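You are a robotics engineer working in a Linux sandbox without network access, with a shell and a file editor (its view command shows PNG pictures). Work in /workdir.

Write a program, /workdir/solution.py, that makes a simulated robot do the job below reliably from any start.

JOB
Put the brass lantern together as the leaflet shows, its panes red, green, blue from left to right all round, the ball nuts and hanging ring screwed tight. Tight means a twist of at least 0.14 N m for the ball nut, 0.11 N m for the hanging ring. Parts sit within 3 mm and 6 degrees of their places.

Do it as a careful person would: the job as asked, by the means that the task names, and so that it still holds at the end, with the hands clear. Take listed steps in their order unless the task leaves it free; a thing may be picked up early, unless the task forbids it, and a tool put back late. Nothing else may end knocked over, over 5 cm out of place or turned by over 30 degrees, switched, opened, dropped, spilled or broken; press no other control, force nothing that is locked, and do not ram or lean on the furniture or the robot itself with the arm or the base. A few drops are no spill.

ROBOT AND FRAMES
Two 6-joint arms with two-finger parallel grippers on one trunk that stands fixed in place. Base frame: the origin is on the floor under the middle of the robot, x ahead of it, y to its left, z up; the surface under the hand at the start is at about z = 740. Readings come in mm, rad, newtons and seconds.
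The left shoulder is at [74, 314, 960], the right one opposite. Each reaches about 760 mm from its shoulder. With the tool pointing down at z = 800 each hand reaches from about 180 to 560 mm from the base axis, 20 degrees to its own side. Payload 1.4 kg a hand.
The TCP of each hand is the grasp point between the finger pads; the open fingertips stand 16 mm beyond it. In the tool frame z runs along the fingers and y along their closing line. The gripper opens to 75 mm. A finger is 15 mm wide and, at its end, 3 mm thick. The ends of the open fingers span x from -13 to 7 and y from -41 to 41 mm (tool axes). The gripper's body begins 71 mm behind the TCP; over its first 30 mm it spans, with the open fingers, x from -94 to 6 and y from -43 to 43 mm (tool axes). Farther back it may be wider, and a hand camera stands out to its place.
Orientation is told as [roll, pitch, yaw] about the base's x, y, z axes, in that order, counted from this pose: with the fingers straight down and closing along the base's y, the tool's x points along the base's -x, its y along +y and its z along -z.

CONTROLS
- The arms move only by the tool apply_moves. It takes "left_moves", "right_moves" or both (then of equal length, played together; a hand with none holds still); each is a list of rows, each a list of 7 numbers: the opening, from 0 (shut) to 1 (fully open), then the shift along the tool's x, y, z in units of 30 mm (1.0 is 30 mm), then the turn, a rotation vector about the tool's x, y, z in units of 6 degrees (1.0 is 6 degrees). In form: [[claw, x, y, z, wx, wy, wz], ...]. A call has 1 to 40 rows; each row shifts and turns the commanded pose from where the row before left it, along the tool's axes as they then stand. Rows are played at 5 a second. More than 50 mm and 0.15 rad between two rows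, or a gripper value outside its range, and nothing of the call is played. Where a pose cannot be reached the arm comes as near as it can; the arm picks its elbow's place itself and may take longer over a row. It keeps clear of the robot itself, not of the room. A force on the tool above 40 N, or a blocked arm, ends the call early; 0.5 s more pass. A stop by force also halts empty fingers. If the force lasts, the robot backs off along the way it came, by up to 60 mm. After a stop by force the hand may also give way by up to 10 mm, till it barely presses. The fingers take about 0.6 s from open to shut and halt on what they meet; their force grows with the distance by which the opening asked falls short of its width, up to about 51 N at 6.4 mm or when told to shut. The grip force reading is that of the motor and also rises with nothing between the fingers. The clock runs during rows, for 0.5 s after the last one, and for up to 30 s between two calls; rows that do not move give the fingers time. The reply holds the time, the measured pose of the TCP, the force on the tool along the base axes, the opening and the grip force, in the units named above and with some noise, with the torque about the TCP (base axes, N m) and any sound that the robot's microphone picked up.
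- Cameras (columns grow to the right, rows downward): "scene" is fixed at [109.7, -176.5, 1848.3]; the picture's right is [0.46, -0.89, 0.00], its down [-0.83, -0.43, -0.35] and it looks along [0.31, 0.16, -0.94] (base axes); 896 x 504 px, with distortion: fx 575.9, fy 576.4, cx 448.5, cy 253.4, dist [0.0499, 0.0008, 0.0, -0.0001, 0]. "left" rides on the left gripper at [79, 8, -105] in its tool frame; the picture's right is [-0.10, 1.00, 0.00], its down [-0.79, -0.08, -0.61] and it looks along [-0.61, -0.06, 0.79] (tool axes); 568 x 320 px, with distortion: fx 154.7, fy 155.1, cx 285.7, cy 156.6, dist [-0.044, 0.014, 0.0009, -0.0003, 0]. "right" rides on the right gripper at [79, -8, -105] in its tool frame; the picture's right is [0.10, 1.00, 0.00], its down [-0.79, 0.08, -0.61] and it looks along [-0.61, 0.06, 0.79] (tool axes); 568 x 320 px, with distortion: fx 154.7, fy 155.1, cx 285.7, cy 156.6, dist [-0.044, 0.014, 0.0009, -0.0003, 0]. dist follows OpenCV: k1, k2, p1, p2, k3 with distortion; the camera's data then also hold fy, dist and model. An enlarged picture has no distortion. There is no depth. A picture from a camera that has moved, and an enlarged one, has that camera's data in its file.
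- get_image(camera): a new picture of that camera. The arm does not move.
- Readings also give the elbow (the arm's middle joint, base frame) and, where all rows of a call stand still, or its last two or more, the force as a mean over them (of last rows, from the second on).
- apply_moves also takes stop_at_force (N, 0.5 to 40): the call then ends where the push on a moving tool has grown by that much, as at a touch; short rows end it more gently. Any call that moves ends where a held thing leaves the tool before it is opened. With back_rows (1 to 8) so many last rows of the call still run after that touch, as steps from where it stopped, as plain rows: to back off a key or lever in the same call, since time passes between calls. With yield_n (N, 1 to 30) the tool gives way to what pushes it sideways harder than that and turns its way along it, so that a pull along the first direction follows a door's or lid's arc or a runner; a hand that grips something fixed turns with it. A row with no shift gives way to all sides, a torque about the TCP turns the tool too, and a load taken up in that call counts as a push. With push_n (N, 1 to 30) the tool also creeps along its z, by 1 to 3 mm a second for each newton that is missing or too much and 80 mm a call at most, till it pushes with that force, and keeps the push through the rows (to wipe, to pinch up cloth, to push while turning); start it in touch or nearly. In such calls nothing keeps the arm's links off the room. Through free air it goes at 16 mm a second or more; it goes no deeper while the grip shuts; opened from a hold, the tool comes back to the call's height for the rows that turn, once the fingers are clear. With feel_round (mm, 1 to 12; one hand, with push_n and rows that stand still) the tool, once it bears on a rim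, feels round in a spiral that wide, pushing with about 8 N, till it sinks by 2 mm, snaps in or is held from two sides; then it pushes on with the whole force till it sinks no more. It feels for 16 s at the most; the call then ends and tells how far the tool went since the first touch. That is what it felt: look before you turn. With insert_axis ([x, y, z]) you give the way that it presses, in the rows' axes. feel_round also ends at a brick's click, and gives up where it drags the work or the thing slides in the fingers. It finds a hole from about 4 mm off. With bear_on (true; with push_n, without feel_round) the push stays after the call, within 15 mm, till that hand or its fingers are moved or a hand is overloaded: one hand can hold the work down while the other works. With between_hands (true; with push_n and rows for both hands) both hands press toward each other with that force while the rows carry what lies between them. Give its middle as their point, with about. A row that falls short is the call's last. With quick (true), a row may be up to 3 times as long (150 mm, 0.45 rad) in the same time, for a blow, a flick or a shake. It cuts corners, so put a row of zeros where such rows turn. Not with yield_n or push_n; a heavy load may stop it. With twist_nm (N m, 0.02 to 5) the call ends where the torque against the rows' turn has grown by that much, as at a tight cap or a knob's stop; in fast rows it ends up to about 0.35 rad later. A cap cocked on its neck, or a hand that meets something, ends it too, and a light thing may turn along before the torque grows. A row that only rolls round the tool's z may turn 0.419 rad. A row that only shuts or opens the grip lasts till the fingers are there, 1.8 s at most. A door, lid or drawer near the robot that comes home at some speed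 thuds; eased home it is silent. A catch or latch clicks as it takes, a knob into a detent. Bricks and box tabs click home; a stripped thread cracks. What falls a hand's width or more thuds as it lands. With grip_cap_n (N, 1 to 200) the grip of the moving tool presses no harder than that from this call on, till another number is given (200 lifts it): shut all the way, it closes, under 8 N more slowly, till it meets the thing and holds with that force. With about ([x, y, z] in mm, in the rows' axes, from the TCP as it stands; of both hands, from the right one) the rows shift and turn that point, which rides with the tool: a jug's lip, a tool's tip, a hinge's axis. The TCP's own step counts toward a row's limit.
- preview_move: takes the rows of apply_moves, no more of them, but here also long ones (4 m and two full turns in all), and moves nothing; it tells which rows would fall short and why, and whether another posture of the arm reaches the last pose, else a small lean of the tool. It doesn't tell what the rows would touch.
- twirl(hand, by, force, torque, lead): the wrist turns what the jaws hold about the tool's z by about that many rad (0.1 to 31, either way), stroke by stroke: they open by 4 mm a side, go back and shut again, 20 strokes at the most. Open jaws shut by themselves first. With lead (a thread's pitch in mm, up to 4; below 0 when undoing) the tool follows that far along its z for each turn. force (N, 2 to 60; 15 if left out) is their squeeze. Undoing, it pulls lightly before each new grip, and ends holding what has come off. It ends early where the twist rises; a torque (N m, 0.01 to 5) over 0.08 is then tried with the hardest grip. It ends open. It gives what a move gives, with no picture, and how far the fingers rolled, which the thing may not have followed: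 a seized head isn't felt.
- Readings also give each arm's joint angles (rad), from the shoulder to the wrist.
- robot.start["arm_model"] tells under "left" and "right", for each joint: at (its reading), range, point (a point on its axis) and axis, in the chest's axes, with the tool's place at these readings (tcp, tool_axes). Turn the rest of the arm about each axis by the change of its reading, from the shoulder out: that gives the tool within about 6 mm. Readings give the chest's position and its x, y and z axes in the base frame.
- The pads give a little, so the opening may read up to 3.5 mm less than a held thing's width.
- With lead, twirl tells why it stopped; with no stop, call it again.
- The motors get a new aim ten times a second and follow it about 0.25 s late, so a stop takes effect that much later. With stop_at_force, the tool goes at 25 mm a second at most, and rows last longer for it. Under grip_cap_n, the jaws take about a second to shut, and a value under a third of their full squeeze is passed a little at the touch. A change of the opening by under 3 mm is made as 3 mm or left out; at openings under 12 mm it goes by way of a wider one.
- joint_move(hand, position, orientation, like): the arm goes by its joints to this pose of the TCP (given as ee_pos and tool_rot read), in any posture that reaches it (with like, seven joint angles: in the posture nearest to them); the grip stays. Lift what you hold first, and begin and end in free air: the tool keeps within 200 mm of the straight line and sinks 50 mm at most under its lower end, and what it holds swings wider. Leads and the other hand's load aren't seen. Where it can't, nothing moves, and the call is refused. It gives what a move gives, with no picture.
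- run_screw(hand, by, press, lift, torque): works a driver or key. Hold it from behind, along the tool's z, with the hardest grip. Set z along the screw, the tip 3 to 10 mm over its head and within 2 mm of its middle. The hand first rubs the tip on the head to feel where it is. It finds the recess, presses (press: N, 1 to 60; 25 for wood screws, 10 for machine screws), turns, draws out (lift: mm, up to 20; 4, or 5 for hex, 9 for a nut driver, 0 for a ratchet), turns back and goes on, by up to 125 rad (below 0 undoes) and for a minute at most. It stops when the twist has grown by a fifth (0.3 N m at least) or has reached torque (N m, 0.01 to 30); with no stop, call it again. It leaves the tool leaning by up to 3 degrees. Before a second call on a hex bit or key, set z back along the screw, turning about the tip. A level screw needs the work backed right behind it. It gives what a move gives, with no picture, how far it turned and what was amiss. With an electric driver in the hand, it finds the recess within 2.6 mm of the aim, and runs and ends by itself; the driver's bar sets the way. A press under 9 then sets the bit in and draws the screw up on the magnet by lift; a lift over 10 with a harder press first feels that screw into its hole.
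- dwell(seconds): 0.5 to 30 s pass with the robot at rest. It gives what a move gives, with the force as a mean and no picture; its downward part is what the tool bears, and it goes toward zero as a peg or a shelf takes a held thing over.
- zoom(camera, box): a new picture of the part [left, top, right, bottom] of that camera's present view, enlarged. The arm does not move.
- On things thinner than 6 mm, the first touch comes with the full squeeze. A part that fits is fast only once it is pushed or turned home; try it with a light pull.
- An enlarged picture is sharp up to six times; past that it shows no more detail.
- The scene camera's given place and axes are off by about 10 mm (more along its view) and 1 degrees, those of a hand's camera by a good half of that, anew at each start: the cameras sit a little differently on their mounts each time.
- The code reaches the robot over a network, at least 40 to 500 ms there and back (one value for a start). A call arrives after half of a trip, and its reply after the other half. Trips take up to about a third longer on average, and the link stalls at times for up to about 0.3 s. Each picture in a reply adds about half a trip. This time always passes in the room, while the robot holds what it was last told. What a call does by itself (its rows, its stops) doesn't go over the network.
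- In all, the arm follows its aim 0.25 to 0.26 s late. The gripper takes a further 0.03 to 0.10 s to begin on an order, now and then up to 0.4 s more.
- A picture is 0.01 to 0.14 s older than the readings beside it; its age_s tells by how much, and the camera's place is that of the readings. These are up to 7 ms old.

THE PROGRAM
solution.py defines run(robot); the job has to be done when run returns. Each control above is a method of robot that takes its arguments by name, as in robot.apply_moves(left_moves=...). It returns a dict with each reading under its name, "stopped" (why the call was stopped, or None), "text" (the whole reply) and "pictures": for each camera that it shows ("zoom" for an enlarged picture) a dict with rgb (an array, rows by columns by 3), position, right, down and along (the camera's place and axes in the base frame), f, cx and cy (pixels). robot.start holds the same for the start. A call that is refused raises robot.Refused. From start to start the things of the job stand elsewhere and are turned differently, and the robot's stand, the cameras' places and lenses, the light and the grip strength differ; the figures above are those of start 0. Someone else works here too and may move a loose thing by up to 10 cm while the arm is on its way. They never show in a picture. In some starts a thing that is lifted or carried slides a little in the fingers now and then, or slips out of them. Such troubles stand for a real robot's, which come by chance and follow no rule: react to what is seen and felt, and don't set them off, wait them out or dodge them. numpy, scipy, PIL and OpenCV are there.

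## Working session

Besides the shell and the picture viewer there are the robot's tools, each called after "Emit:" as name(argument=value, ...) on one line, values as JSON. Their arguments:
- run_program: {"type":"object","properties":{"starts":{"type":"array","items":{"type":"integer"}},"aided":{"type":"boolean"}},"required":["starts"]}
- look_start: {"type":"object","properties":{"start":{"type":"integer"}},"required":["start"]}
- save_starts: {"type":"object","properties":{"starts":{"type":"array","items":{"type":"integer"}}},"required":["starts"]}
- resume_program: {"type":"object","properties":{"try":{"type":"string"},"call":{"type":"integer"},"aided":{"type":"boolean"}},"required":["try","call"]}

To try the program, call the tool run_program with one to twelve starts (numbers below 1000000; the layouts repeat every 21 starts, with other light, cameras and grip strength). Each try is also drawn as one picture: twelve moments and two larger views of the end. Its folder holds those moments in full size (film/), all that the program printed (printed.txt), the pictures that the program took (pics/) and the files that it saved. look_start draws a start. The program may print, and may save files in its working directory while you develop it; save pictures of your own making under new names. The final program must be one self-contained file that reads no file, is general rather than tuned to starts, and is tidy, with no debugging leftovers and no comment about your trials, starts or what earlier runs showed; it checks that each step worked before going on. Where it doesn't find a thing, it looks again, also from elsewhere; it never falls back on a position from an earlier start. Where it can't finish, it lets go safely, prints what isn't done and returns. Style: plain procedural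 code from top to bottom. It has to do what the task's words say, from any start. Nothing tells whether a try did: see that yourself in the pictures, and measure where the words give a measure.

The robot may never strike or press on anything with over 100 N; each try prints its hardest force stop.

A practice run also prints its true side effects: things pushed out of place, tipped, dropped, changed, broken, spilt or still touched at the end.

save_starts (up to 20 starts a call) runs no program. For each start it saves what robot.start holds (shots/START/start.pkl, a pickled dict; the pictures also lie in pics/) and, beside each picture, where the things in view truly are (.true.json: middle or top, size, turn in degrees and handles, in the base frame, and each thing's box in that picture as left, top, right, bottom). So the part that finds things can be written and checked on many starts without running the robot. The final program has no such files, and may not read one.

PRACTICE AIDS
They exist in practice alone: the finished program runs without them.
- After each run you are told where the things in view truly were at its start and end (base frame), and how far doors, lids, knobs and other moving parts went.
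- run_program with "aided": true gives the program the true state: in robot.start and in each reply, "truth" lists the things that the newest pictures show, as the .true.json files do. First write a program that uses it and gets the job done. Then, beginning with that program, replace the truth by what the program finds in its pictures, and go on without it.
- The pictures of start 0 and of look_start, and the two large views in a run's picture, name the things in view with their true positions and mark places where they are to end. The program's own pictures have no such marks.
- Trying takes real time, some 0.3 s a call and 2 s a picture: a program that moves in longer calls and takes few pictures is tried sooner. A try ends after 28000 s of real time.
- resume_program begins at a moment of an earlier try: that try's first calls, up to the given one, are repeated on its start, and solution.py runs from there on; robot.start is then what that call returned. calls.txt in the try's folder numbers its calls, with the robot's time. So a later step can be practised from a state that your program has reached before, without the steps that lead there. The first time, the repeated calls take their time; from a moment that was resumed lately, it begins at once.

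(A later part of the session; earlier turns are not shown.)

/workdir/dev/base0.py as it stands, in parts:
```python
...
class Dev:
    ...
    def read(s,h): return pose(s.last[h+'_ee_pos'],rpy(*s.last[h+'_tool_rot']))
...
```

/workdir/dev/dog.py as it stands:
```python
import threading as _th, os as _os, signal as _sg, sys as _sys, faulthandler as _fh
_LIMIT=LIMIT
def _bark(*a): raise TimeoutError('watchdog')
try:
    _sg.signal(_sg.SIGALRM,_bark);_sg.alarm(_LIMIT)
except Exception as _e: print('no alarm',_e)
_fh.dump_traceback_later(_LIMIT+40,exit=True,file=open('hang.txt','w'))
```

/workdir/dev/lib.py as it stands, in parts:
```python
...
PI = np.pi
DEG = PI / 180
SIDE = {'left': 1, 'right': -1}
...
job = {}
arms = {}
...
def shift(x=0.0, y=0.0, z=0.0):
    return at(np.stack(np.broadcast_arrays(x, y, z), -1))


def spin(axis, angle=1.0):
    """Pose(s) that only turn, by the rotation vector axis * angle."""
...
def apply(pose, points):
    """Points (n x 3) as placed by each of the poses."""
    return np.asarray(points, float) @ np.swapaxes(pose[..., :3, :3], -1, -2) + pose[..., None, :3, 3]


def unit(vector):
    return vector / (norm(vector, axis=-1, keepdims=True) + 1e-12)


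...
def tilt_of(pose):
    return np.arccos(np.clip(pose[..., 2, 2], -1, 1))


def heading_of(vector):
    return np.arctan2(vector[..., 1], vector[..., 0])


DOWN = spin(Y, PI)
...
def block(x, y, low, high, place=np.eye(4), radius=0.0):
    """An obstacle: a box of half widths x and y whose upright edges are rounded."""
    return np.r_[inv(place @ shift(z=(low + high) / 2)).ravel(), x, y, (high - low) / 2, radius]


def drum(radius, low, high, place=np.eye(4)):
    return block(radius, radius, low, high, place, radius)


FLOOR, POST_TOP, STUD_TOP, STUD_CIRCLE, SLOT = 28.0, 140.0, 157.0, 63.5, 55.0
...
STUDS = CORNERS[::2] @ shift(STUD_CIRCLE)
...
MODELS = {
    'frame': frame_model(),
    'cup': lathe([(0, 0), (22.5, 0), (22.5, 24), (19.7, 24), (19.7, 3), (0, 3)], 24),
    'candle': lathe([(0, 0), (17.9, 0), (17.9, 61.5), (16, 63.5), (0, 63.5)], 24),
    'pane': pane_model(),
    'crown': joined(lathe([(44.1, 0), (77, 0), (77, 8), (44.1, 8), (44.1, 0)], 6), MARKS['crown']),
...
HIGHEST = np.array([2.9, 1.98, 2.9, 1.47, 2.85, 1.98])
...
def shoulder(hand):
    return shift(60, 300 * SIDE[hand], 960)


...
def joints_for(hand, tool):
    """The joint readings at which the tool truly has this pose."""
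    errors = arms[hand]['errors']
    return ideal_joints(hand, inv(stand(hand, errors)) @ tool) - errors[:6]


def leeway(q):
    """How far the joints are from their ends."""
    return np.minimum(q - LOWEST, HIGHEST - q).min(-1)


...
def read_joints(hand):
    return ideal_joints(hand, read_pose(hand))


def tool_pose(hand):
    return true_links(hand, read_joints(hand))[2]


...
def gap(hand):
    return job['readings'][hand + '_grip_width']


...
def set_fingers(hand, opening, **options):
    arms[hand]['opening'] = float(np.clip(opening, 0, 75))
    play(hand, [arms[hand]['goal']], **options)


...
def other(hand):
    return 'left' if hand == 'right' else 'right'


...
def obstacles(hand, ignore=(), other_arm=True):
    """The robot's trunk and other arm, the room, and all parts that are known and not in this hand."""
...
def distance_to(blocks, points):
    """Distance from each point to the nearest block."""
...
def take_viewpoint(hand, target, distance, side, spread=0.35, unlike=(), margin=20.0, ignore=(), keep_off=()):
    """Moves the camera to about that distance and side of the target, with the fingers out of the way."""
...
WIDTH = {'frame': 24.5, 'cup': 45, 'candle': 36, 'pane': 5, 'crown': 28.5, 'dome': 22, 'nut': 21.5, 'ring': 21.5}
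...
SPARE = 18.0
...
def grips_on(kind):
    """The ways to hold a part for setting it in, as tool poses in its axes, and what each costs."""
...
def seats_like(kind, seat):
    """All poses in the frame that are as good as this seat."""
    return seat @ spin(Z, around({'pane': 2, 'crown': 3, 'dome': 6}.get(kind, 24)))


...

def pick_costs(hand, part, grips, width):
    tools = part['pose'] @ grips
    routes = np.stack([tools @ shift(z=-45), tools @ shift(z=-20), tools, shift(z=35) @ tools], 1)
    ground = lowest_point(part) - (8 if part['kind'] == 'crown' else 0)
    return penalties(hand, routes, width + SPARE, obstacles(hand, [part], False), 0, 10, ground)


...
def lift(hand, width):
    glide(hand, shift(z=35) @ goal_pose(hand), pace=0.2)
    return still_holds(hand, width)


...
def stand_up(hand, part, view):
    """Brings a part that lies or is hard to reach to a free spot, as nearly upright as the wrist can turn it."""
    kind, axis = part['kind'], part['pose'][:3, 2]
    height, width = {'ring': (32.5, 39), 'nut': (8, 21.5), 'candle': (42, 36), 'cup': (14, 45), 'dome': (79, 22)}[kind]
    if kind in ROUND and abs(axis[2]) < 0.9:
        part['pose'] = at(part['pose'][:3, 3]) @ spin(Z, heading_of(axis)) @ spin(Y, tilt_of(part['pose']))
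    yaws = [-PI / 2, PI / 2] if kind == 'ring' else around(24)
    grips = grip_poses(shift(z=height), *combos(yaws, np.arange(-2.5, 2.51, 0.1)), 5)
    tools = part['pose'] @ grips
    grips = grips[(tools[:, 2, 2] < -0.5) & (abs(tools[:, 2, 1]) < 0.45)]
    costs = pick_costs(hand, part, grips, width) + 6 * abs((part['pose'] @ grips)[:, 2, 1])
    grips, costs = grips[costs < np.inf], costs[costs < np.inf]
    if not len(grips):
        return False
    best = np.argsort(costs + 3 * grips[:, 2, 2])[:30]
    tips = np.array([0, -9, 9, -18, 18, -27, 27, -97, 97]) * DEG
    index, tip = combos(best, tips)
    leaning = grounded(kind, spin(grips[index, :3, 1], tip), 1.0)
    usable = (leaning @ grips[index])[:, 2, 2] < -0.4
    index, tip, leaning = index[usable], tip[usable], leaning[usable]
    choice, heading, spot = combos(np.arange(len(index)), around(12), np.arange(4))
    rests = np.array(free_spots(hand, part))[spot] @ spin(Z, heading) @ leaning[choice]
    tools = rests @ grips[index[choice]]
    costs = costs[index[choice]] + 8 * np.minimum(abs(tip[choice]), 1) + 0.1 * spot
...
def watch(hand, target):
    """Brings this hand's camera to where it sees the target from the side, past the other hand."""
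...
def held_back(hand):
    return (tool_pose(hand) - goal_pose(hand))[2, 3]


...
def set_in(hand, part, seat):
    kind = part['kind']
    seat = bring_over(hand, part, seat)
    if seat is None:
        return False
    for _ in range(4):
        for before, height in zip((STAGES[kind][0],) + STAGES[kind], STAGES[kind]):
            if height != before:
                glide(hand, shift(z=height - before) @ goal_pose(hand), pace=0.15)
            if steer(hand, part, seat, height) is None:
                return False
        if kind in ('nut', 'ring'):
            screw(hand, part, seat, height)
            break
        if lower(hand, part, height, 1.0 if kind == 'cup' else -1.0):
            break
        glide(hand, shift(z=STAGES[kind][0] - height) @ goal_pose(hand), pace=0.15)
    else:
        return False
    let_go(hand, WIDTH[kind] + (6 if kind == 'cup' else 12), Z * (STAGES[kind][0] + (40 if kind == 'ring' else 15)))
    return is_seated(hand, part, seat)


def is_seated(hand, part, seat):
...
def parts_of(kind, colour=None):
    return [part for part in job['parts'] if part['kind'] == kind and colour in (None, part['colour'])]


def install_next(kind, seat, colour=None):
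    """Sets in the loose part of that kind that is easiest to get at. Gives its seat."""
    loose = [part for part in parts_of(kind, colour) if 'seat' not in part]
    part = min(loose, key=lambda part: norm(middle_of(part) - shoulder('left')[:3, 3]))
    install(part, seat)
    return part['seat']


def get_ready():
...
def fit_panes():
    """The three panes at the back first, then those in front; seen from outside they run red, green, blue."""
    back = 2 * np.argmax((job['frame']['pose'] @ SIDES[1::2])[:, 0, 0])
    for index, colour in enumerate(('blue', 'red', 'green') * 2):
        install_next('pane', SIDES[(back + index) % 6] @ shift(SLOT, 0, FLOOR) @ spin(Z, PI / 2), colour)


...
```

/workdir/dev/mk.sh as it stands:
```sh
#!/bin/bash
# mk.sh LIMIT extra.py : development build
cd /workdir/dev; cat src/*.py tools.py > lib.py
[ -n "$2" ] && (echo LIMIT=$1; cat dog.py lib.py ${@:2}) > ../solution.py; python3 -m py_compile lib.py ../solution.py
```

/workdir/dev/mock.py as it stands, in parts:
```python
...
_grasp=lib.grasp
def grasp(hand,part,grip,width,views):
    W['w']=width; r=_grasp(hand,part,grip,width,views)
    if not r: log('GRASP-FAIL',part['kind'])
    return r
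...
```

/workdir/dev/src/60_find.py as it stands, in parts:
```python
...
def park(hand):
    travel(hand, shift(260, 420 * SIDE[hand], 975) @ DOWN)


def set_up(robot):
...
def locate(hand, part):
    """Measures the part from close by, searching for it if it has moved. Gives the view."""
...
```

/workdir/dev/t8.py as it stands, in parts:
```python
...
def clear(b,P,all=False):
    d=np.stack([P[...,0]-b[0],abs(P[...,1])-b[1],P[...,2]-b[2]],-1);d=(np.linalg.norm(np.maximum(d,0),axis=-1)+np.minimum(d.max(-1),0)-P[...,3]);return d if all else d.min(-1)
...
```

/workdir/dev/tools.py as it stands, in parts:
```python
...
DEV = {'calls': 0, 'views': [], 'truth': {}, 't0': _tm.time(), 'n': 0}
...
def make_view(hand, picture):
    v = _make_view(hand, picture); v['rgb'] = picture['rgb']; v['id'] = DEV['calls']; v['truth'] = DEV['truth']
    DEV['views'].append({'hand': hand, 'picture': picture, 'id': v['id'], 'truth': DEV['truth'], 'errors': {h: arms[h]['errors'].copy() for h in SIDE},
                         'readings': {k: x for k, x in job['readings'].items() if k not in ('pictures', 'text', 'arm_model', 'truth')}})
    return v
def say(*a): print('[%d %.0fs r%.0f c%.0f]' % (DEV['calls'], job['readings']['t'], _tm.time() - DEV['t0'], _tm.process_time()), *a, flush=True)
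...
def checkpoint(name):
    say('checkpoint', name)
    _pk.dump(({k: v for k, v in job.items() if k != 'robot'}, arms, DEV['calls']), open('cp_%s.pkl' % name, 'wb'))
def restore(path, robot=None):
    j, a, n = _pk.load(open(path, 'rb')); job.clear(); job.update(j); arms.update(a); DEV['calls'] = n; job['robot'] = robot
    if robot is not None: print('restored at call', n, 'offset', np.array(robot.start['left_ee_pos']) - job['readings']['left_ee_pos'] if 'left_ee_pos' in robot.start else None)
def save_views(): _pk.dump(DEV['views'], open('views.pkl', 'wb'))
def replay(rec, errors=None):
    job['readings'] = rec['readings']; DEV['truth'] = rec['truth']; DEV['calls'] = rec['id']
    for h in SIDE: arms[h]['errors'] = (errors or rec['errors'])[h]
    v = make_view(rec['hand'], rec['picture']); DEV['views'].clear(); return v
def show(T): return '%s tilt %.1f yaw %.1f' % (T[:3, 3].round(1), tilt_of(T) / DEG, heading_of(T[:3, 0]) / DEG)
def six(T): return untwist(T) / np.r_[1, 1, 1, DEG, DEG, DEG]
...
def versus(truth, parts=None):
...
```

```bash
cd /workdir/dev; cat > ed.py <<'E'
def sub(f,a,b):
    f='/workdir/dev/src/'+{'1':'10_geometry','2':'20_models','3':'30_arm','4':'40_plan','5':'50_vision','6':'60_find','7':'70_grip','8':'80_build','9':'90_main'}[str(f)]+'.py'
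    s=open(f).read(); assert s.count(a)==1,(f,a,s.count(a)); open(f,'w').write(s.replace(a,b))
E
python3 - <<'E'
from ed import sub
sub(5,"""    best = np.argsort(costs + 100 * (leeway(q) < 0))[:400]
    tools, q = tools[best], q[best]
    blocks = np.array([*obstacles(hand), *keep_off])
""","""    blocks = np.array([*obstacles(hand), *keep_off])
    crowded = distance_to(blocks, apply(tools, [(0, 0, 0), (85, 0, -118), (-44, 0, -110)])).min(1) < margin + 20
    best = np.argsort(costs + 100 * (leeway(q) < 0) + 10 * crowded)[:300]
    tools, q = tools[best], q[best]
""")
sub(8,"""def watch(hand, target):
    \"\"\"Brings this hand's camera to where it sees the target from the side, past the other hand.\"\"\"
    worker = tool_pose(other(hand))
    side = unit((shoulder(hand)[:3, 3] - target) * (1, 1, 0)) + 0.45 * Z
    path = [block(110, 55, -230, 20, worker @ shift(0, 0, 0)), block(110, 55, -230, 20, shift(z=-100) @ worker)]
    set_fingers(hand, 75)
    return take_viewpoint(hand, target, 215, side, 0.45, keep_off=path)
""","""def watch(hand, target):
    \"\"\"Brings this hand's camera to where it sees the target from the side, clear of where the other hand will go.\"\"\"
    worker = tool_pose(other(hand))
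    side = unit((shoulder(hand)[:3, 3] - target) * (1, 1, 0)) + 0.45 * Z
    swept = [drum(108, -200, -40, shift(z=-drop) @ worker) for drop in (0, 120)]
    return any(take_viewpoint(hand, target, distance, side, spread, margin=15, keep_off=swept)
               for distance, spread in ((250, 0.45), (330, 0.7)))
""")
sub(7,"""    grips, costs = grips_on(kind)
    costs = costs + pick_costs(hand, part, grips, WIDTH[kind])
    best = np.argsort(costs)[:min(np.isfinite(costs).sum(), 120)]
    if len(best):
        costs = costs[best] + seat_costs(hand, part, seats_like(kind, seat), grips[best]).min(1)
        if costs.min() < np.inf:
            return grasp(hand, part, grips[best[costs.argmin()]], WIDTH[kind], [view]) and lift(hand, WIDTH[kind])
    return None
""","""    grips, own_costs = grips_on(kind)
    for skew in np.array([0, 3, -3, 6, -6, 10, -10] if kind == 'pane' else [0]) * DEG:
        skewed = grips @ shift(z=8) @ spin(X, skew) @ shift(z=-8)
        costs = own_costs + pick_costs(hand, part, skewed, WIDTH[kind])
        best = np.argsort(costs)[:min(np.isfinite(costs).sum(), 120)]
        if len(best):
            costs = costs[best] + seat_costs(hand, part, seats_like(kind, seat), grips[best]).min(1)
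            if costs.min() < np.inf:
                choice = best[costs.argmin()]
                held = grasp(hand, part, skewed[choice], WIDTH[kind], [view])
                part['grip'] = grips[choice]
                return held and lift(hand, WIDTH[kind])
    return None
""")
sub(7,"""def seat_costs(hand, part, seats, grips):""","""def within_reach(hand, seat):
    \"\"\"The ring's seat, leaning toward the shoulder as little as the wrist needs at that height.\"\"\"
    pose = job['frame']['pose'] @ seat
    toward = heading_of(apply(inv(pose), [shoulder(hand)[:3, 3]])[0])
    leans = shift(z=9) @ spin(Z, toward) @ spin(Y, np.arange(8) * DEG)
    fits = joints_for(hand, pose @ leans @ shift(z=33) @ spin(Z, PI) @ DOWN)[:, 3] < HIGHEST[3] - 0.005
    return seat @ leans[fits.argmax()] @ spin(Z, -toward) @ shift(z=-9)


def seat_costs(hand, part, seats, grips):""")
sub(9,"""    install_next('ring', dome @ shift(z=86))""","""    install_next('ring', within_reach('left', dome @ shift(z=86)))""")
E
bash mk.sh; sed -i "s/^def grasp(hand,part,grip,width,views):/def grasp(hand,part,grip,width,views):\n    if part['kind']=='pane' and abs(grip[2,1])>.01: log('skew%.0f'%(grip[2,1]\/DEG))/" mock.py
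export OMP_NUM_THREADS=1 OPENBLAS_NUM_THREADS=1; (timeout 560 python3 mock.py 0 0 1 2 3 4 5 6 10 8 9 > /tmp/m1 2>&1 &  timeout 560 python3 mock.py 0 7 12 11 13 14 15 16 17 18 19 > /tmp/m2 2>&1; wait); cat /tmp/m1 /tmp/m2
```

```text
0 q4 [-4, -2] pull [275.  30.] pull [286. 170.] |cu |ca |pa |pa |pa |pa |pa |pa |cr |nu up97 up18 |nu |nu up97 up18 |do |ri up0 sim 760 cpu 19
1 q4 [-4, 4] pull [275.  30.] pull [286. 170.] |cu |ca |pa |pa |pa |pa |pa |pa |cr |nu |nu up0 |nu up18 |do |ri up97 up18 sim 727 cpu 18
2 q4 [-4, 2] pull [275. -70.] pull [285. 170.] |cu |ca |pa skew-3 |pa |pa |pa |pa |pa |cr |nu up0 |nu up18 |nu up0 |do |ri up18 sim 723 cpu 20
3 q4 [2, -2] pull [275. -20.] pull [286. 170.] |cu |ca |pa |pa |pa |pa |pa |pa |cr |nu up18 |nu up9 |nu up97 up18 |do |ri up97 up18 sim 792 cpu 21
4 q4 [-4, 4] pull [275. -20.] pull [286. 170.] |cu |ca |pa plan-FAIL right pane plan-FAIL right pane plan-FAIL left pane bring_over-FAIL left pane ERROR the pane could not be set in [535. 310. 803.] |pa |pa |pa |pa |pa |cr |nu up0 |nu up18 |nu up9 |do |ri up9 sim 700 cpu 27
5 q4 [-2, -2] pull [275. -20.] pull [286. 170.] |cu |ca |pa skew-3 |pa |pa |pa |pa |pa |cr |nu up18 |nu |nu |do |ri sim 653 cpu 14
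6 q4 [4, 2] pull [275. -20.] pull [286. 170.] |cu |ca |pa |pa |pa |pa |pa |pa |cr |nu up18 |nu |nu up97 up18 |do |ri up9 sim 731 cpu 18
10 q4 [4, 2] pull [290. -67.] pull [300. 170.] |cu |ca |pa skew-6 |pa |pa |pa skew-10 |pa |pa skew-6 |cr |nu up9 |nu |nu |do |ri up97 up18 sim 707 cpu 14
8 q4 [4, -2] pull [275.  30.] pull [286. 170.] |cu |ca |pa |pa |pa |pa |pa |pa |cr |nu |nu up0 |nu up0 |do |ri up97 up18 sim 708 cpu 17
9 q4 [4, -4] pull [275.  30.] pull [286. 170.] |cu |ca |pa |pa |pa |pa |pa |pa |cr |nu up97 up18 |nu up97 up18 |nu up97 up18 |do |ri up9 sim 802 cpu 21
7 q4 [2, -4] pull [275.  80.] pull [286. 170.] |cu |ca |pa |pa |pa |pa |pa |pa |cr |nu up0 |nu up0 |nu up97 up9 |do |ri sim 726 cpu 19
12 q4 [-4, -4] pull [ 275. -120.] pull [285. 170.] |cu |ca |pa |pa |pa |pa |pa |pa |cr |nu |nu |nu up18 |do |ri up97 up18 sim 697 cpu 16
11 q4 [-4, 2] pull [275. -70.] pull [285. 170.] |cu |ca |pa |pa |pa |pa |pa |pa |cr |nu up97 up18 |nu up97 up18 |nu up9 |do |ri up0 sim 777 cpu 20
13 q4 [2, -2] pull [275.  14.] pull [286. 170.] |cu |ca |pa |pa |pa |pa |pa |pa |cr |nu up18 |nu up97 up18 |nu |do |ri up97 up9 sim 757 cpu 19
14 q4 [2, -2] pull [275. -70.] pull [285. 170.] |cu |ca |pa |pa |pa |pa |pa |pa |cr |nu up97 up18 |nu |nu up97 up9 |do |ri up0 sim 744 cpu 18
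15 q4 [-4, -4] pull [275. -70.] pull [285. 170.] |cu |ca |pa skew-3 |pa |pa |pa |pa |pa |cr |nu |nu |nu up0 |do |ri up97 up18 sim 682 cpu 15
16 q4 [-4, 4] pull [275. -20.] pull [286. 170.] |cu |ca |pa skew-3 |pa |pa |pa |pa |pa |cr |nu up18 |nu up0 |nu |do |ri up97 up18 sim 727 cpu 18
17 q4 [-2, 4] pull [275. -20.] pull [286. 170.] |cu |ca |pa |pa |pa |pa |pa |pa |cr |nu |nu up27 |nu up97 up18 |do |ri up0 sim 735 cpu 17
18 q4 [4, 2] pull [275.  30.] pull [286. 170.] |cu |ca |pa |pa |pa |pa |pa |pa |cr |nu up18 |nu |nu |do |ri up97 up9 sim 702 cpu 15
19 q4 [-2, 4] pull [ 275. -120.] pull [285. 170.] |cu |ca |pa plan-FAIL right pane plan-FAIL right pane |pa |pa |pa |pa |pa |cr |nu stand_up-FAIL left nut stand_up-FAIL left nut stand_up-FAIL left nut stand_up-FAIL left nut stand_up-FAIL left nut stand_up-FAIL left nut stand_up-FAIL left nut ERROR the nut could not be set in [393. 341. 751.] |nu up9 |nu up27 |do |ri sim 663 cpu 20
```

```bash
cd /workdir; ls runs/009_start0/pics | head -8; cat runs/009_start0/pics/$(ls runs/009_start0/pics | grep json | grep zoom | head -1); du -sh runs; df -h . | tail -1; python3 -c "
import pickle;v=pickle.load(open('runs/009_start0/views.pkl','rb'));print(v[0]['picture'].keys(),v[0]['id'],v[0]['readings'].keys(), v[0]['picture']['rgb'].shape)"
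```

```text
000_left.json
000_left.png
000_right.json
000_right.png
000_scene.json
000_scene.png
002_zoom.json
002_zoom.png
{"position": [335.9, 108.7, 1092.8], "right": [0.6854, 0.5264, 0.5031], "down": [0.0521, -0.7246, 0.6872], "along": [0.7262, -0.4448, -0.5241], "f": 189.6, "cx": 339.0, "cy": 198.4, "age_s": 0.048}311M	runs
/dev/vda        252G  1.8G   80G   3% /
dict_keys(['position', 'right', 'down', 'along', 'f', 'cx', 'cy', 'age_s', 'rgb']) 2 dict_keys(['stopped', 't', 'left_ee_pos', 'left_tool_rot', 'left_wrist_force', 'left_moment', 'left_grip_width', 'left_finger_force', 'left_joint angles', 'left_elbow', 'right_ee_pos', 'right_tool_rot', 'right_wrist_force', 'right_moment', 'right_grip_width', 'right_finger_force', 'right_joint angles', 'right_elbow', "left joints allow a turn about the tool's z of", 'chest position', 'chest axes']) (319, 568, 3)
```

```bash
cd /workdir/dev; python3 - <<'E'
from ed import sub
sub(8,"""    return is_seated(hand, part, seat)
""","""    seated = is_seated(hand, part, seat)
    park(other(hand))
    return seated
""")
sub(7,"""def pick_costs(hand, part, grips, width):
""","""def pick_costs(hand, part, grips, width, ignore=()):
""")
sub(7,"width + SPARE, obstacles(hand, [part], False), 0, 10, ground)","width + SPARE, obstacles(hand, [part, *ignore], False), 0, 10, ground)")
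sub(7,"""    costs = pick_costs(hand, part, grips, width) + 6 * abs((part['pose'] @ grips)[:, 2, 1])
""","""    costs = pick_costs(hand, part, grips, width)
    if not np.isfinite(costs).any():
        small = [each for each in job['parts'] if each['kind'] in ('nut', 'ring') and 'seat' not in each]
        costs = pick_costs(hand, part, grips, width, small)
    costs += 6 * abs((part['pose'] @ grips)[:, 2, 1])
""")
s=open('tools.py').read()
s=s.replace("""DEV['views'].append({'hand': hand, 'picture': picture, 'id'""","""DEV['views'].append({'hand': hand, 'picture': {k: x for k, x in picture.items() if k != 'rgb'}, 'id'""")
s=s.replace("""    v = make_view(rec['hand'], rec['picture']); DEV""","""    pic = dict(rec['picture'])
    if 'rgb' not in pic: pic['rgb'] = cv2.imread('%s/pics/%03d_zoom.png' % (DEV['dir'], rec['id']))[..., ::-1]
    v = make_view(rec['hand'], pic); DEV""")
s=s.replace("""    j, a, n = _pk.load(open(path, 'rb')); job.clear()""","""    DEV['dir'] = _os2.path.dirname(path); j, a, n = _pk.load(open(path, 'rb')); job.clear()""")
s=s.replace("""def save_views(): _pk.dump(DEV['views'], open('views.pkl', 'wb'))""","""def save_views(): _pk.dump(DEV['views'], open('views.pkl', 'wb')); _pk.dump(DEV.get('fits'), open('fits.pkl', 'wb')); _pk.dump(DEV.get('lag'), open('lag.pkl', 'wb'))""")
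open('tools.py','w').write(s)
E
cat > log.py <<'E'

# ---- logging wrappers
DEV['fits'] = []; DEV['lag'] = []; DEV['start'] = int(_os2.getcwd().split('start')[-1].split('_')[0]) if 'start' in _os2.getcwd() else -1
def _wrap(name, after):
    f = globals()[name]
    def g(*a, **k):
        r = f(*a, **k)
        try: after(r, *a, **k)
        except Exception as e: print('log error', name, repr(e))
        return r
    globals()[name] = g
_fit = fit
def fit(views, bodies, *a, **k):
    before = [{x: b[x] for x in ('pose', 'pivot', 'sigma')} for b in bodies]
    _fit(views, bodies, *a, **k)
    kinds = [next((n for n, m in MODELS.items() if m is b['model']), 'lantern') for b in bodies]
    DEV['fits'].append(dict(by=_sy._getframe(1).f_code.co_name, ids=[v['id'] for v in views], kinds=kinds, before=before, after=[b['pose'] for b in bodies],
        scores=[b['score'] for b in bodies], seats=[(p['kind'], p['seat']) for p in job['parts'] if 'seat' in p], args=(a, k)))
def _t(part):
    try: return versus(DEV['truth'], [part]).split('; ')[1]
    except Exception: return ''
_wrap('locate', lambda r, h, p: say('located', p['kind'], show(p['pose']), 'sc %.2f' % DEV['fits'][-1]['scores'][0]))
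_wrap('grasp', lambda r, h, p, g, w, v: say('grasp', h, p['kind'], r, 'gap %.1f' % gap(h), 'sc', np.array([f['scores'][0] for f in DEV['fits'][-2:]]), 'moved', six(inv(DEV['fits'][-2]['before'][0]['pose']) @ DEV['fits'][-1]['after'][0]).round(1), 'pitch %.0f' % (180 - tilt_of(tool_pose(h)) / DEG)))
_wrap('put_down', lambda r, h, rest, w: say('put down', r, show(rest)))
_wrap('pull_frame', lambda r, s: say('pulled', s.round(), show(job['frame']['pose'])))
_wrap('lower', lambda r, h, p, a, b: say('lower', r, 'held back %.1f' % held_back(h), 'F', job['readings'][h + '_wrist_force']))
_wrap('wiggle', lambda r, h, p: say('wiggled; held back %.1f' % held_back(h)))
_wrap('is_seated', lambda r, h, p, s: say('SEATED' if r else 'NOT SEATED', p['kind'], six(inv(s) @ inv(job['frame']['pose']) @ p['pose']).round(1), np.array(DEV['fits'][-1]['scores'])))
_wrap('come_down', lambda r, h, p: DEV['lag'].append((h, arms[h]['goal'] + arms[h]['trim'], read_joints(h))))
for _n in ('travel', 'take_viewpoint', 'lift', 'stand_up', 'set_in', 'sight_frame', 'glide'):
    _wrap(_n, lambda r, *a, _n=_n, **k: r or say('failed:', _n, a[0], 'from', _sy._getframe(2).f_code.co_name))
_steer = steer
def steer(hand, part, seat, height):
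    n = len(DEV['fits']); g = part['grip']; r = _steer(hand, part, seat, height)
    say('steer', part['kind'], height, 'grip change', six(g @ inv(part['grip'])).round(1), '' if r is not None else 'FAILED')
    for f in DEV['fits'][n:]:
        print('      ', f['ids'][0], six(inv(f['after'][0] @ seat @ shift(z=height)) @ f['after'][1]).round(1), np.array(f['scores']), 'frame', six(inv(f['before'][0]['pivot']) @ f['after'][0] @ inv(f['before'][0]['pose']) @ f['before'][0]['pivot']).round(1))
    return r
_install = install
def install(part, seat):
    DEV['n'] += 1; checkpoint('%d%s' % (DEV['n'], part['kind'])); _install(part, seat)
E
cat > e6.py <<'E'
_screw = screw
def screw(hand, part, seat, height):
    _screw(hand, part, seat, height); say('twirl:', job['readings']['text'])
def run(robot):
    try:
        set_up(robot); get_ready(); checkpoint('ready')
        for h in SIDE: print(h, np.degrees(arms[h]['errors'][:6]), arms[h]['errors'][6:9], arms[h]['errors'][12:15])
        s = DEV['start']
        if s == 0:
            cup = install_next('cup', shift(z=FLOOR)); install_next('candle', cup @ shift(z=3)); install_next('crown', shift(z=POST_TOP))
        if s == 2: fit_panes()
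        if s == 5:
            install_next('crown', shift(z=POST_TOP)); install_next('nut', STUDS[0] @ shift(z=POST_TOP + 8))
        if s == 3:
            part = parts_of('ring')[0]
            for part in parts_of('nut') + parts_of('ring'):
                for _ in range(3):
                    view = locate('left', part)
                    if tilt_of(part['pose']) < 0.3: break
                    stand_up('left', part, view)
    finally:
        say('end'); save_views()
E
bash mk.sh 1100 log.py e6.py
```

```text
(no output)
```

Emit:
run_program(starts=[0,2,5,3], aided=true)

```text
start 0: the program crashed; ended at 384 s after 218 calls; force stops 0; side effects: lan cup is still touched; lan frame is still touched; picture: runs/010_start0/film.png
truly, at the start (base frame, mm): lantern frame middle [530.0, 30.0, 818.0], turned -90.0 degrees; lantern pane middle [455.0, 360.0, 803.0], turned -90.0 degrees; lantern pane middle [455.0, 275.0, 803.0], turned -90.0 degrees; lantern pane middle [535.0, 360.0, 803.0], turned -90.0 degrees; lantern pane middle [455.0, 190.0, 803.0], turned -90.0 degrees; lantern pane middle [535.0, 275.0, 803.0], turned -90.0 degrees; lantern pane middle [535.0, 190.0, 803.0], turned -90.0 degrees; candle cup middle [476.0, -120.0, 760.0], turned -22.0 degrees; lantern candle middle [538.0, -120.0, 780.0], turned -90.0 degrees; crown plate middle [495.0, -388.0, 760.0], turned -90.0 degrees; lantern dome middle [495.0, -227.0, 795.0], turned -60.0 degrees; ball nut middle [450.0, 430.0, 762.0], turned -90.0 degrees; ball nut middle [364.0, 485.0, 750.0], turned -14.0 degrees; ball nut middle [538.0, 467.0, 759.0], turned 164.0 degrees; hanging ring middle [545.0, 516.0, 751.0], turned 66.0 degrees; lantern parts board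 middle [495.0, -280.0, 748.0], turned -90.0 degrees
truly, at the end (base frame, mm): lantern frame middle [278.0, 151.0, 818.0], turned -120.0 degrees; lantern pane middle [455.0, 360.0, 803.0], turned -90.0 degrees; lantern pane middle [455.0, 275.0, 803.0], turned -90.0 degrees; lantern pane middle [535.0, 360.0, 803.0], turned -90.0 degrees; lantern pane middle [455.0, 190.0, 803.0], turned -90.0 degrees; lantern pane middle [535.0, 275.0, 803.0], turned -90.0 degrees; lantern pane middle [535.0, 190.0, 803.0], turned -90.0 degrees; candle cup middle [283.0, 167.0, 789.0], turned 34.0 degrees; lantern candle middle [538.0, -120.0, 780.0], turned -90.0 degrees; crown plate middle [495.0, -388.0, 760.0], turned -90.0 degrees; lantern dome middle [495.0, -227.0, 795.0], turned -60.0 degrees; ball nut middle [450.0, 430.0, 762.0], turned -90.0 degrees; ball nut middle [364.0, 485.0, 750.0], turned -14.0 degrees; ball nut middle [538.0, 467.0, 759.0], turned 164.0 degrees; hanging ring middle [545.0, 516.0, 751.0], turned 66.0 degrees; pane rack board middle [495.0, 330.0, 754.0], turned -90.0 degrees
9 -0.4  0.1  0.2  0.1] [0.68 0.59] frame [ 3.2  0.8  1.4  0.3  0.1 -0.1]
       178 [-0.   0.3 -0.3  0.2 -0.1  0. ] [0.68 0.6 ] frame [ 3.   0.5  1.8  0.3  0.1 -0.1]
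[200 365s r422 c39] steer cup 60 grip change [ 0.1 -0.   0.4  1.5  0.8  0. ] 
       181 [ 2.  -0.3  3.  -0.3 -1.   0. ] [0.63 0.57] frame [ 2.3  0.5  1.3  0.2  0.2 -0.2]
       184 [-1.3  0.5 -1.6  1.6  1.6 -0. ] [0.64 0.56] frame [ 2.6  0.3  1.6  0.2  0.2 -0.1]
       187 [ 1.4 -1.5  0.7  0.4 -0.6 -0.2] [0.64 0.57] frame [ 1.5  0.9  1.3  0.2  0.1 -0.1]
       190 [-1.2  0.1 -0.7 -0.4  0.6 -0.2] [0.64 0.57] frame [1.  1.  1.4 0.2 0.1 0. ]
       193 [ 0.1  1.4  1.1 -1.1 -1.9  0.3] [0.64 0.58] frame [ 2.4  0.1  1.2  0.2  0.1 -0.1]
       196 [ 0.5 -0.4 -2.3  1.1  1.4  0.1] [0.63 0.58] frame [ 2.3  0.3  1.8  0.3  0.1 -0.1]
       199 [-0.3 -0.6  1.1  0.5  0.3 -0.2] [0.64 0.56] frame [ 1.5  0.7  1.5  0.2  0.1 -0.1]
[218 384s r474 c40] steer cup 11 grip change [ 8.6 -2.2 -1.3 -2.   0.3  0. ] FAILED
       202 [18.7 -1.4 13.2  1.1 -2.8  0.5] [0.64 0.52] frame [ 1.5 -0.9  0.3  0.   0.3 -0.2]
       205 [22.2 -4.3 12.4 -1.2 -4.6  0.6] [0.63 0.54] frame [-1.4 -3.1 -1.9 -0.5  0.5 -0.2]
       208 [22.9 -4.8 12.3 -1.1 -5.   0.6] [0.64 0.56] frame [-2.9 -4.7 -3.  -0.8  0.7 -0.7]
       211 [19.1 -8.1  8.6 -3.2 -4.7  1.5] [0.46 0.44] frame [-1.2 -2.9  0.8 -0.9  0.6 -2.2]
       214 [16.9 -3.1 -0.1 -1.1 -2.6 -1.9] [0.45 0.53] frame [-0.5  0.7 -1.  -0.1  0.6 -2.3]
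       217 [ 1.4  4.6 -0.6  4.5 -2.1 -0.2] [0.24 0.38] frame [ 0.4  0.9 -1.4 -0.7  0.7 -2.3]
[218 384s r474 c40] failed: set_in right from install
[218 384s r474 c40] end
Traceback (most recent call last):
  File "solution.py", line 1650, in run
    cup = install_next('cup', shift(z=FLOOR)); install_next('candle', cup @ shift(z=3)); install_next('crown', shift(z=POST_TOP))
  File "solution.py", line 1500, in install_next
    install(part, seat)
    ~~~~~~~^^^^^^^^^^^^
  File "solution.py", line 1640, in install
    DEV['n'] += 1; checkpoint('%d%s' % (DEV['n'], part['kind'])); _install(part, seat)
                                                                  ~~~~~~~~^^^^^^^^^^^^
  File "solution.py", line 1480, in install
    raise RuntimeError('the %s could not be set in' % part['kind'])
RuntimeError: the cup could not be set in

start 2: the program crashed; ended at 592 s after 302 calls; force stops 1, the hardest at 40 N; side effects: none; picture: runs/010_start2/film.png
truly, at the start (base frame, mm): lantern frame middle [530.0, -70.0, 818.0], turned -90.0 degrees; lantern pane middle [455.0, 260.0, 803.0], turned -90.0 degrees; lantern pane middle [455.0, 175.0, 803.0], turned -90.0 degrees; lantern pane middle [535.0, 260.0, 803.0], turned -90.0 degrees; lantern pane middle [455.0, 90.0, 803.0], turned -90.0 degrees; lantern pane middle [535.0, 175.0, 803.0], turned -90.0 degrees; lantern pane middle [535.0, 90.0, 803.0], turned -90.0 degrees; candle cup middle [454.0, -217.0, 760.0], turned -89.0 degrees; lantern candle middle [540.0, -215.0, 780.0], turned -89.0 degrees; crown plate middle [502.0, -484.0, 760.0], turned -89.0 degrees; lantern dome middle [499.0, -323.0, 795.0], turned -59.0 degrees; ball nut middle [468.0, 341.0, 759.0], turned -87.0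 degrees; ball nut middle [423.0, 367.0, 759.0], turned -90.0 degrees; ball nut middle [602.0, 335.0, 751.0], turned 26.0 degrees; hanging ring middle [569.0, 378.0, 755.0], turned 145.0 degrees; lantern parts board middle [500.0, -376.0, 748.0], turned -89.0 degrees
truly, at the end (base frame, mm): lantern frame middle [302.0, 152.0, 818.0], turned -109.0 degrees; lantern pane middle [398.0, 141.0, 784.0], turned 144.0 degrees; lantern pane middle [458.0, 175.0, 803.0], turned -90.0 degrees; lantern pane middle [312.0, 98.0, 823.0], turned 11.0 degrees; lantern pane middle [455.0, 90.0, 803.0], turned -90.0 degrees; lantern pane middle [535.0, 175.0, 803.0], turned -90.0 degrees; lantern pane middle [535.0, 90.0, 803.0], turned -90.0 degrees; candle cup middle [454.0, -217.0, 760.0], turned -89.0 degrees; lantern candle middle [540.0, -215.0, 780.0], turned -89.0 degrees; crown plate middle [502.0, -484.0, 760.0], turned -89.0 degrees; lantern dome middle [499.0, -323.0, 795.0], turned -59.0 degrees; ball nut middle [468.0, 341.0, 759.0], turned -87.0 degrees; ball nut middle [423.0, 367.0, 759.0], turned -90.0 degrees; ball nut middle [602.0, 335.0, 751.0], turned 26.0 degrees; hanging ring middle [569.0, 378.0, 755.0], turned 145.0 degrees; lantern parts board middle [500.0, -376.0, 748.0], turned -89.0 degrees
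truly, parts that move: water pump slides from 0 (shut) to 24 (open) mm: -0 at the start, -0 to -0 on the way, -0 at the end
 [0.69 0.67] frame [ 0.7 -1.  -0.7 -0.1  0.  -0.1]
       216 [ 3.7 -1.2  0.1  0.1  0.1 -0.5] [0.7  0.68] frame [ 1.4  0.  -0.9  0.1 -0.   0.1]
       219 [ 1.   1.4  2.   0.5 -0.1 -0.6] [0.69 0.65] frame [ 1.4  0.2 -0.9  0.   0.   0. ]
       222 [ 0.5 -0.8 -3.5 -0.   0.9  0.1] [0.69 0.66] frame [ 1.1  0.1 -0.6  0.1  0.2  0. ]
       225 [-4.3  0.2 -1.  -0.4  1.2  0.7] [0.69 0.66] frame [ 1.2  0.1 -0.8  0.   0.   0.1]
       228 [ 0.8 -0.7  1.6 -0.1 -0.6 -0.5] [0.69 0.68] frame [ 1.1 -0.3 -0.9  0.   0.1  0. ]
   ! apply_moves stopped in row 12 (left hand): the force on the tool passed its limit at 40 N (the readings are from after the stop); the commanded pose is now the measured one []
[232 479s r646 c39] failed: glide left from lower
[232 479s r646 c39] lower True held back 0.0 F [-2.0, 1.3, 9.4]
   ! apply_moves None ['left hand out of reach, approached as far as the arm can: row 13 (row 13: joint 4 at its end (1 is at the shoulder); short by 6.0 mm and 0.0 rad)']
[234 484s r653 c39] failed: glide left from let_go
[236 484s r655 c39] NOT SEATED pane [-2.8  2.5  3.4  0.8  2.  -4.1] [0.68 0.55]
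[237 489s r660 c39] failed: set_in left from install
   ~ heard: thud
[302 591s r818 c45] end
Traceback (most recent call last):
  File "solution.py", line 1651, in run
    if s == 2: fit_panes()
               ~~~~~~~~~^^
  File "solution.py", line 1520, in fit_panes
    install_next('pane', SIDES[(back + index) % 6] @ shift(SLOT, 0, FLOOR) @ spin(Z, PI / 2), colour)
    ~~~~~~~~~~~~^^^^^^^^^^^^^^^^^^^^^^^^^^^^^^^^^^^^^^^^^^^^^^^^^^^^^^^^^^^^^^^^^^^^^^^^^^^^^^^^^^^^^
  File "solution.py", line 1500, in install_next
    install(part, seat)
    ~~~~~~~^^^^^^^^^^^^
  File "solution.py", line 1640, in install
    DEV['n'] += 1; checkpoint('%d%s' % (DEV['n'], part['kind'])); _install(part, seat)
                                                                  ~~~~~~~~^^^^^^^^^^^^
  File "solution.py", line 1471, in install
    view = locate(hand, part)
  File "solution.py", line 1606, in g
    r = f(*a, **k)
  File "solution.py", line 1058, in locate
    find_parts([part])
    ~~~~~~~~~~^^^^^^^^
  File "solution.py", line 1031, in find_parts
    raise RuntimeError('not found: ' + ', '.join(part['kind'] for part in missing))
RuntimeError: not found: pane

start 5: the program crashed; ended at 433 s after 232 calls; force stops 0; side effects: none; picture: runs/010_start5/film.png
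truly, at the start (base frame, mm): lantern frame middle [530.0, -20.0, 818.0], turned -90.0 degrees; lantern pane middle [455.0, 310.0, 803.0], turned -90.0 degrees; lantern pane middle [455.0, 225.0, 803.0], turned -90.0 degrees; lantern pane middle [535.0, 310.0, 803.0], turned -90.0 degrees; lantern pane middle [455.0, 140.0, 803.0], turned -90.0 degrees; lantern pane middle [535.0, 225.0, 803.0], turned -90.0 degrees; lantern pane middle [535.0, 140.0, 803.0], turned -90.0 degrees; candle cup middle [465.0, -168.0, 760.0], turned -94.0 degrees; lantern candle middle [551.0, -173.0, 780.0], turned -94.0 degrees; crown plate middle [491.0, -438.0, 760.0], turned -94.0 degrees; lantern dome middle [454.0, -261.0, 795.0], turned -12.0 degrees; ball nut middle [450.0, 380.0, 762.0], turned -90.0 degrees; ball nut middle [410.0, 411.0, 754.0], turned -160.0 degrees; ball nut middle [525.0, 380.0, 762.0], turned -90.0 degrees; hanging ring middle [525.0, 435.0, 774.0], turned -90.0 degrees; lantern parts board middle [498.0, -330.0, 748.0], turned -94.0 degrees
truly, at the end (base frame, mm): lantern frame middle [292.0, 164.0, 818.0], turned -148.0 degrees; lantern pane middle [455.0, 310.0, 803.0], turned -90.0 degrees; lantern pane middle [455.0, 225.0, 803.0], turned -90.0 degrees; lantern pane middle [535.0, 310.0, 803.0], turned -90.0 degrees; lantern pane middle [455.0, 140.0, 803.0], turned -90.0 degrees; lantern pane middle [535.0, 225.0, 803.0], turned -90.0 degrees; lantern pane middle [535.0, 140.0, 803.0], turned -90.0 degrees; candle cup middle [465.0, -168.0, 760.0], turned -94.0 degrees; lantern candle middle [551.0, -173.0, 780.0], turned -94.0 degrees; crown plate middle [292.0, 164.0, 884.0], turned -28.0 degrees; lantern dome middle [454.0, -261.0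, 795.0], turned -12.0 degrees; ball nut middle [450.0, 380.0, 762.0], turned -90.0 degrees; ball nut middle [348.0, 134.0, 908.0], turned 157.0 degrees; ball nut middle [525.0, 380.0, 762.0], turned -90.0 degrees; hanging ring middle [525.0, 435.0, 774.0], turned -90.0 degrees; water pump middle [670.0, 770.0, 1012.0], slid to -0.0 (shut 0.0, open 24.0)
truly, parts that move: water pump slides from 0 (shut) to 24 (open) mm: -0 at the start, -0 to -0 on the way, -0 at the end
-0.1  0.2 -0. ] pitch 2
[196 363s r420 c37] steer nut 13 grip change [ 1.2 -0.4 -3.7  0.6  1.9 -0. ] 
       192 [-1.3  0.4 -0.8  0.3  1.9  0.1] [0.66 0.6 ] frame [ 0.7  0.3 -0.2  0.1  0.   0.2]
       195 [-0.1 -0.7  1.2  0.3 -0.  -0.1] [0.66 0.61] frame [ 0.6  0.1 -0.6  0.1 -0.1  0.1]
   ! twirl the arm has no room for the strokes []
[198 391s r477 c37] twirl: t: 390.8
left_ee_pos: [344.3, 127.8, 917.9]
left_tool_rot: [0.033, 0.02, -2.714]
left_wrist_force: [-3.8, 4.7, 0.6]
left_moment: [-0.14, 0.01, -0.08]
left_grip_width: 21.4
left_finger_force: 13.6
left_joint angles: [0.663, 0.138, 0.0, 1.93, 1.035, 1.573, -2.053]
left_elbow: [104.9, 264.9, 1220.9]
right_ee_pos: [315.5, -26.5, 939.6]
right_tool_rot: [0.967, -0.222, -0.047]
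right_wrist_force: [1.1, 0.2, 0.0]
right_moment: [-0.02, 0.02, 0.02]
right_grip_width: 40.9
right_finger_force: 0.0
right_joint angles: [0.464, 0.059, 0.0, 2.283, 0.052, 0.855, 0.686]
right_elbow: [91.8, -284.0, 1224.0]
chest position: [-0.0, -0.1, 960.1]
chest axes: [[1.0, 0.0, 0.0], [0.0, 1.0, 0.0], [0.0, 0.0, 1.0]]
fingers rolled: 1.623
strokes: 5
stopped: the arm has no room for the strokes
[202 393s r485 c37] NOT SEATED nut [ 0.4  0.6  5.5  0.5 -0.2  0.3] [0.7  0.57]
[203 397s r490 c37] failed: set_in left from install
[232 432s r556 c40] failed: take_viewpoint left from locate
[232 432s r556 c40] failed: take_viewpoint left from locate
[232 432s r556 c40] end
Traceback (most recent call last):
  File "solution.py", line 1653, in run
    install_next('crown', shift(z=POST_TOP)); install_next('nut', STUDS[0] @ shift(z=POST_TOP + 8))
                                              ~~~~~~~~~~~~^^^^^^^^^^^^^^^^^^^^^^^^^^^^^^^^^^^^^^^^^
  File "solution.py", line 1500, in install_next
    install(part, seat)
    ~~~~~~~^^^^^^^^^^^^
  File "solution.py", line 1640, in install
    DEV['n'] += 1; checkpoint('%d%s' % (DEV['n'], part['kind'])); _install(part, seat)
                                                                  ~~~~~~~~^^^^^^^^^^^^
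  File "solution.py", line 1471, in install
    view = locate(hand, part)
  File "solution.py", line 1606, in g
    r = f(*a, **k)
  File "solution.py", line 1068, in locate
    raise RuntimeError('the %s could not be measured' % kind)
RuntimeError: the nut could not be measured

start 3: the program ran to its end; ended at 405 s after 201 calls; force stops 0; side effects: none; picture: runs/010_start3/film.png
truly, at the start (base frame, mm): lantern frame middle [530.0, -20.0, 818.0], turned -90.0 degrees; lantern pane middle [455.0, 310.0, 803.0], turned -90.0 degrees; lantern pane middle [455.0, 225.0, 803.0], turned -90.0 degrees; lantern pane middle [535.0, 310.0, 803.0], turned -90.0 degrees; lantern pane middle [455.0, 140.0, 803.0], turned -90.0 degrees; lantern pane middle [535.0, 225.0, 803.0], turned -90.0 degrees; lantern pane middle [535.0, 140.0, 803.0], turned -90.0 degrees; candle cup middle [405.0, -144.0, 758.0], turned 36.0 degrees; lantern candle middle [538.0, -170.0, 780.0], turned -90.0 degrees; crown plate middle [495.0, -438.0, 760.0], turned -90.0 degrees; lantern dome middle [434.0, -246.0, 795.0], turned -6.0 degrees; ball nut middle [424.0, 388.0, 759.0], turned -68.0 degrees; ball nut middle [484.0, 431.0, 759.0], turned -136.0 degrees; ball nut middle [541.0, 380.0, 759.0], turned 137.0 degrees; hanging ring middle [554.0, 462.0, 753.0], turned -146.0 degrees; lantern parts board middle [495.0, -330.0, 748.0], turned -90.0 degrees
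truly, at the end (base frame, mm): lantern frame middle [293.0, 166.0, 818.0], turned 159.0 degrees; lantern pane middle [457.0, 310.0, 803.0], turned -91.0 degrees; lantern pane middle [456.0, 225.0, 803.0], turned -91.0 degrees; lantern pane middle [537.0, 309.0, 803.0], turned -91.0 degrees; lantern pane middle [456.0, 140.0, 803.0], turned -91.0 degrees; lantern pane middle [536.0, 224.0, 803.0], turned -91.0 degrees; lantern pane middle [536.0, 139.0, 803.0], turned -90.0 degrees; candle cup middle [365.0, -175.0, 752.0], turned 97.0 degrees; lantern candle middle [538.0, -170.0, 780.0], turned -90.0 degrees; crown plate middle [495.0, -438.0, 760.0], turned -90.0 degrees; lantern dome middle [434.0, -246.0, 795.0], turned -6.0 degrees; ball nut middle [315.0, 456.0, 754.0], turned -63.0 degrees; ball nut middle [370.0, 415.0, 754.0], turned 117.0 degrees; ball nut middle [346.0, 348.0, 754.0], turned 119.0 degrees; hanging ring middle [556.0, 461.0, 753.0], turned -143.0 degrees; pane rack board middle [497.0, 280.0, 754.0], turned -91.0 degrees
truly, parts that move: water pump slides from 0 (shut) to 24 (open) mm: -0 at the start, -0 to -0 on the way, -0 at the end
 sc [0.68 0.69] moved [ 0.9 -1.4  0.4  0.2 -0.1  0.1] pitch 29
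[71 154s r181 c23] failed: sight_frame right from follow_frame
[75 160s r187 c24] pulled [-234.    0.    0.] [379.1 -55.9 740. ] tilt 0.0 yaw 69.3
[82 174s r198 c25] grasp right frame True gap 24.1 sc [0.69 0.69] moved [-1.2  1.3 -0.1  0.2  0.   0.1] pitch 23
[88 187s r212 c26] pulled [-94.   0.   0.] [320.6 -71.9 740. ] tilt 0.0 yaw 39.6
[97 204s r225 c27] grasp left frame True gap 24.1 sc [0.65 0.65] moved [-2.7  1.7 -0.7  0.1  0.1 -0.3] pitch 46
[103 223s r246 c28] pulled [-36. 232.   0.] [282.8 167.1 740. ] tilt 0.0 yaw 39.5
[121 264s r286 c32] checkpoint ready
left [ 0.47  0.4   1.05  0.69  0.77 -2.61] [-2.6  -1.67  0.48] [3.11 1.29 3.45]
right [0.04 0.59 0.1  3.62 1.41 0.09] [ 2.6   1.67 -2.92] [-0.16  6.17  3.71]
[123 268s r289 c33] located nut [402.2 381.  758.5] tilt 88.0 yaw 11.3 sc 0.65
[130 281s r300 c33] grasp left nut True gap 20.7 sc [0.62 0.65] moved [ 0.3  2.6 -1.1 -0.6 -0.9  0. ] pitch 18
[136 295s r317 c33] put down True [308.9 455.4 744.3] tilt 18.0 yaw 90.0
[138 299s r320 c34] located nut [307.8 456.1 744.9] tilt 2.2 yaw -0.2 sc 0.61
[140 302s r323 c34] located nut [542.1 392.5 759.5] tilt 87.4 yaw -173.6 sc 0.59
[149 314s r332 c34] grasp left nut True gap 21.1 sc [0.61 0.61] moved [-1.7  1.2  4.  -0.4 -1.3 -0. ] pitch 23
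[156 327s r347 c34] put down True [335.6 346.5 745.8] tilt 27.0 yaw -88.3
[158 330s r350 c34] located nut [333.5 349.7 745.9] tilt 2.6 yaw -0.6 sc 0.59
[164 339s r360 c35] located nut [467.3 442.4 760.2] tilt 89.8 yaw 44.6 sc 0.57
[172 351s r376 c35] grasp left nut True gap 20.6 sc [0.64 0.64] moved [-0.1  0.2 -1.3  1.4 -0.8  0. ] pitch 3
[177 363s r401 c36] put down True [358.9 434.6 753.1] tilt 97.0 yaw 90.0
[179 368s r410 c36] located nut [359.7 438.8 751.8] tilt 87.3 yaw -68.6 sc 0.58
[186 379s r430 c38] grasp left nut True gap 20.6 sc [0.62 0.47] moved [-1.3 -0.2  7.7  0.1  0.2 -0. ] pitch 48
[193 394s r462 c38] put down True [358.9 420.  741. ] tilt 0.0 yaw -90.0
[195 398s r469 c38] located nut [359.7 414.3 743.9] tilt 3.0 yaw 5.0 sc 0.61
[197 400s r474 c38] located ring [570.8 443.3 753.9] tilt 74.1 yaw 66.3 sc 0.41
[197 400s r474 c38] failed: stand_up left from run
[199 402s r478 c39] located ring [576.2 442.2 752. ] tilt 71.6 yaw -177.2 sc 0.36
[199 402s r478 c39] failed: stand_up left from run
[201 405s r483 c39] located ring [577.8 441.5 750.2] tilt 78.0 yaw 60.9 sc 0.42
[201 405s r483 c39] failed: stand_up left from run
[201 405s r483 c39] end
```

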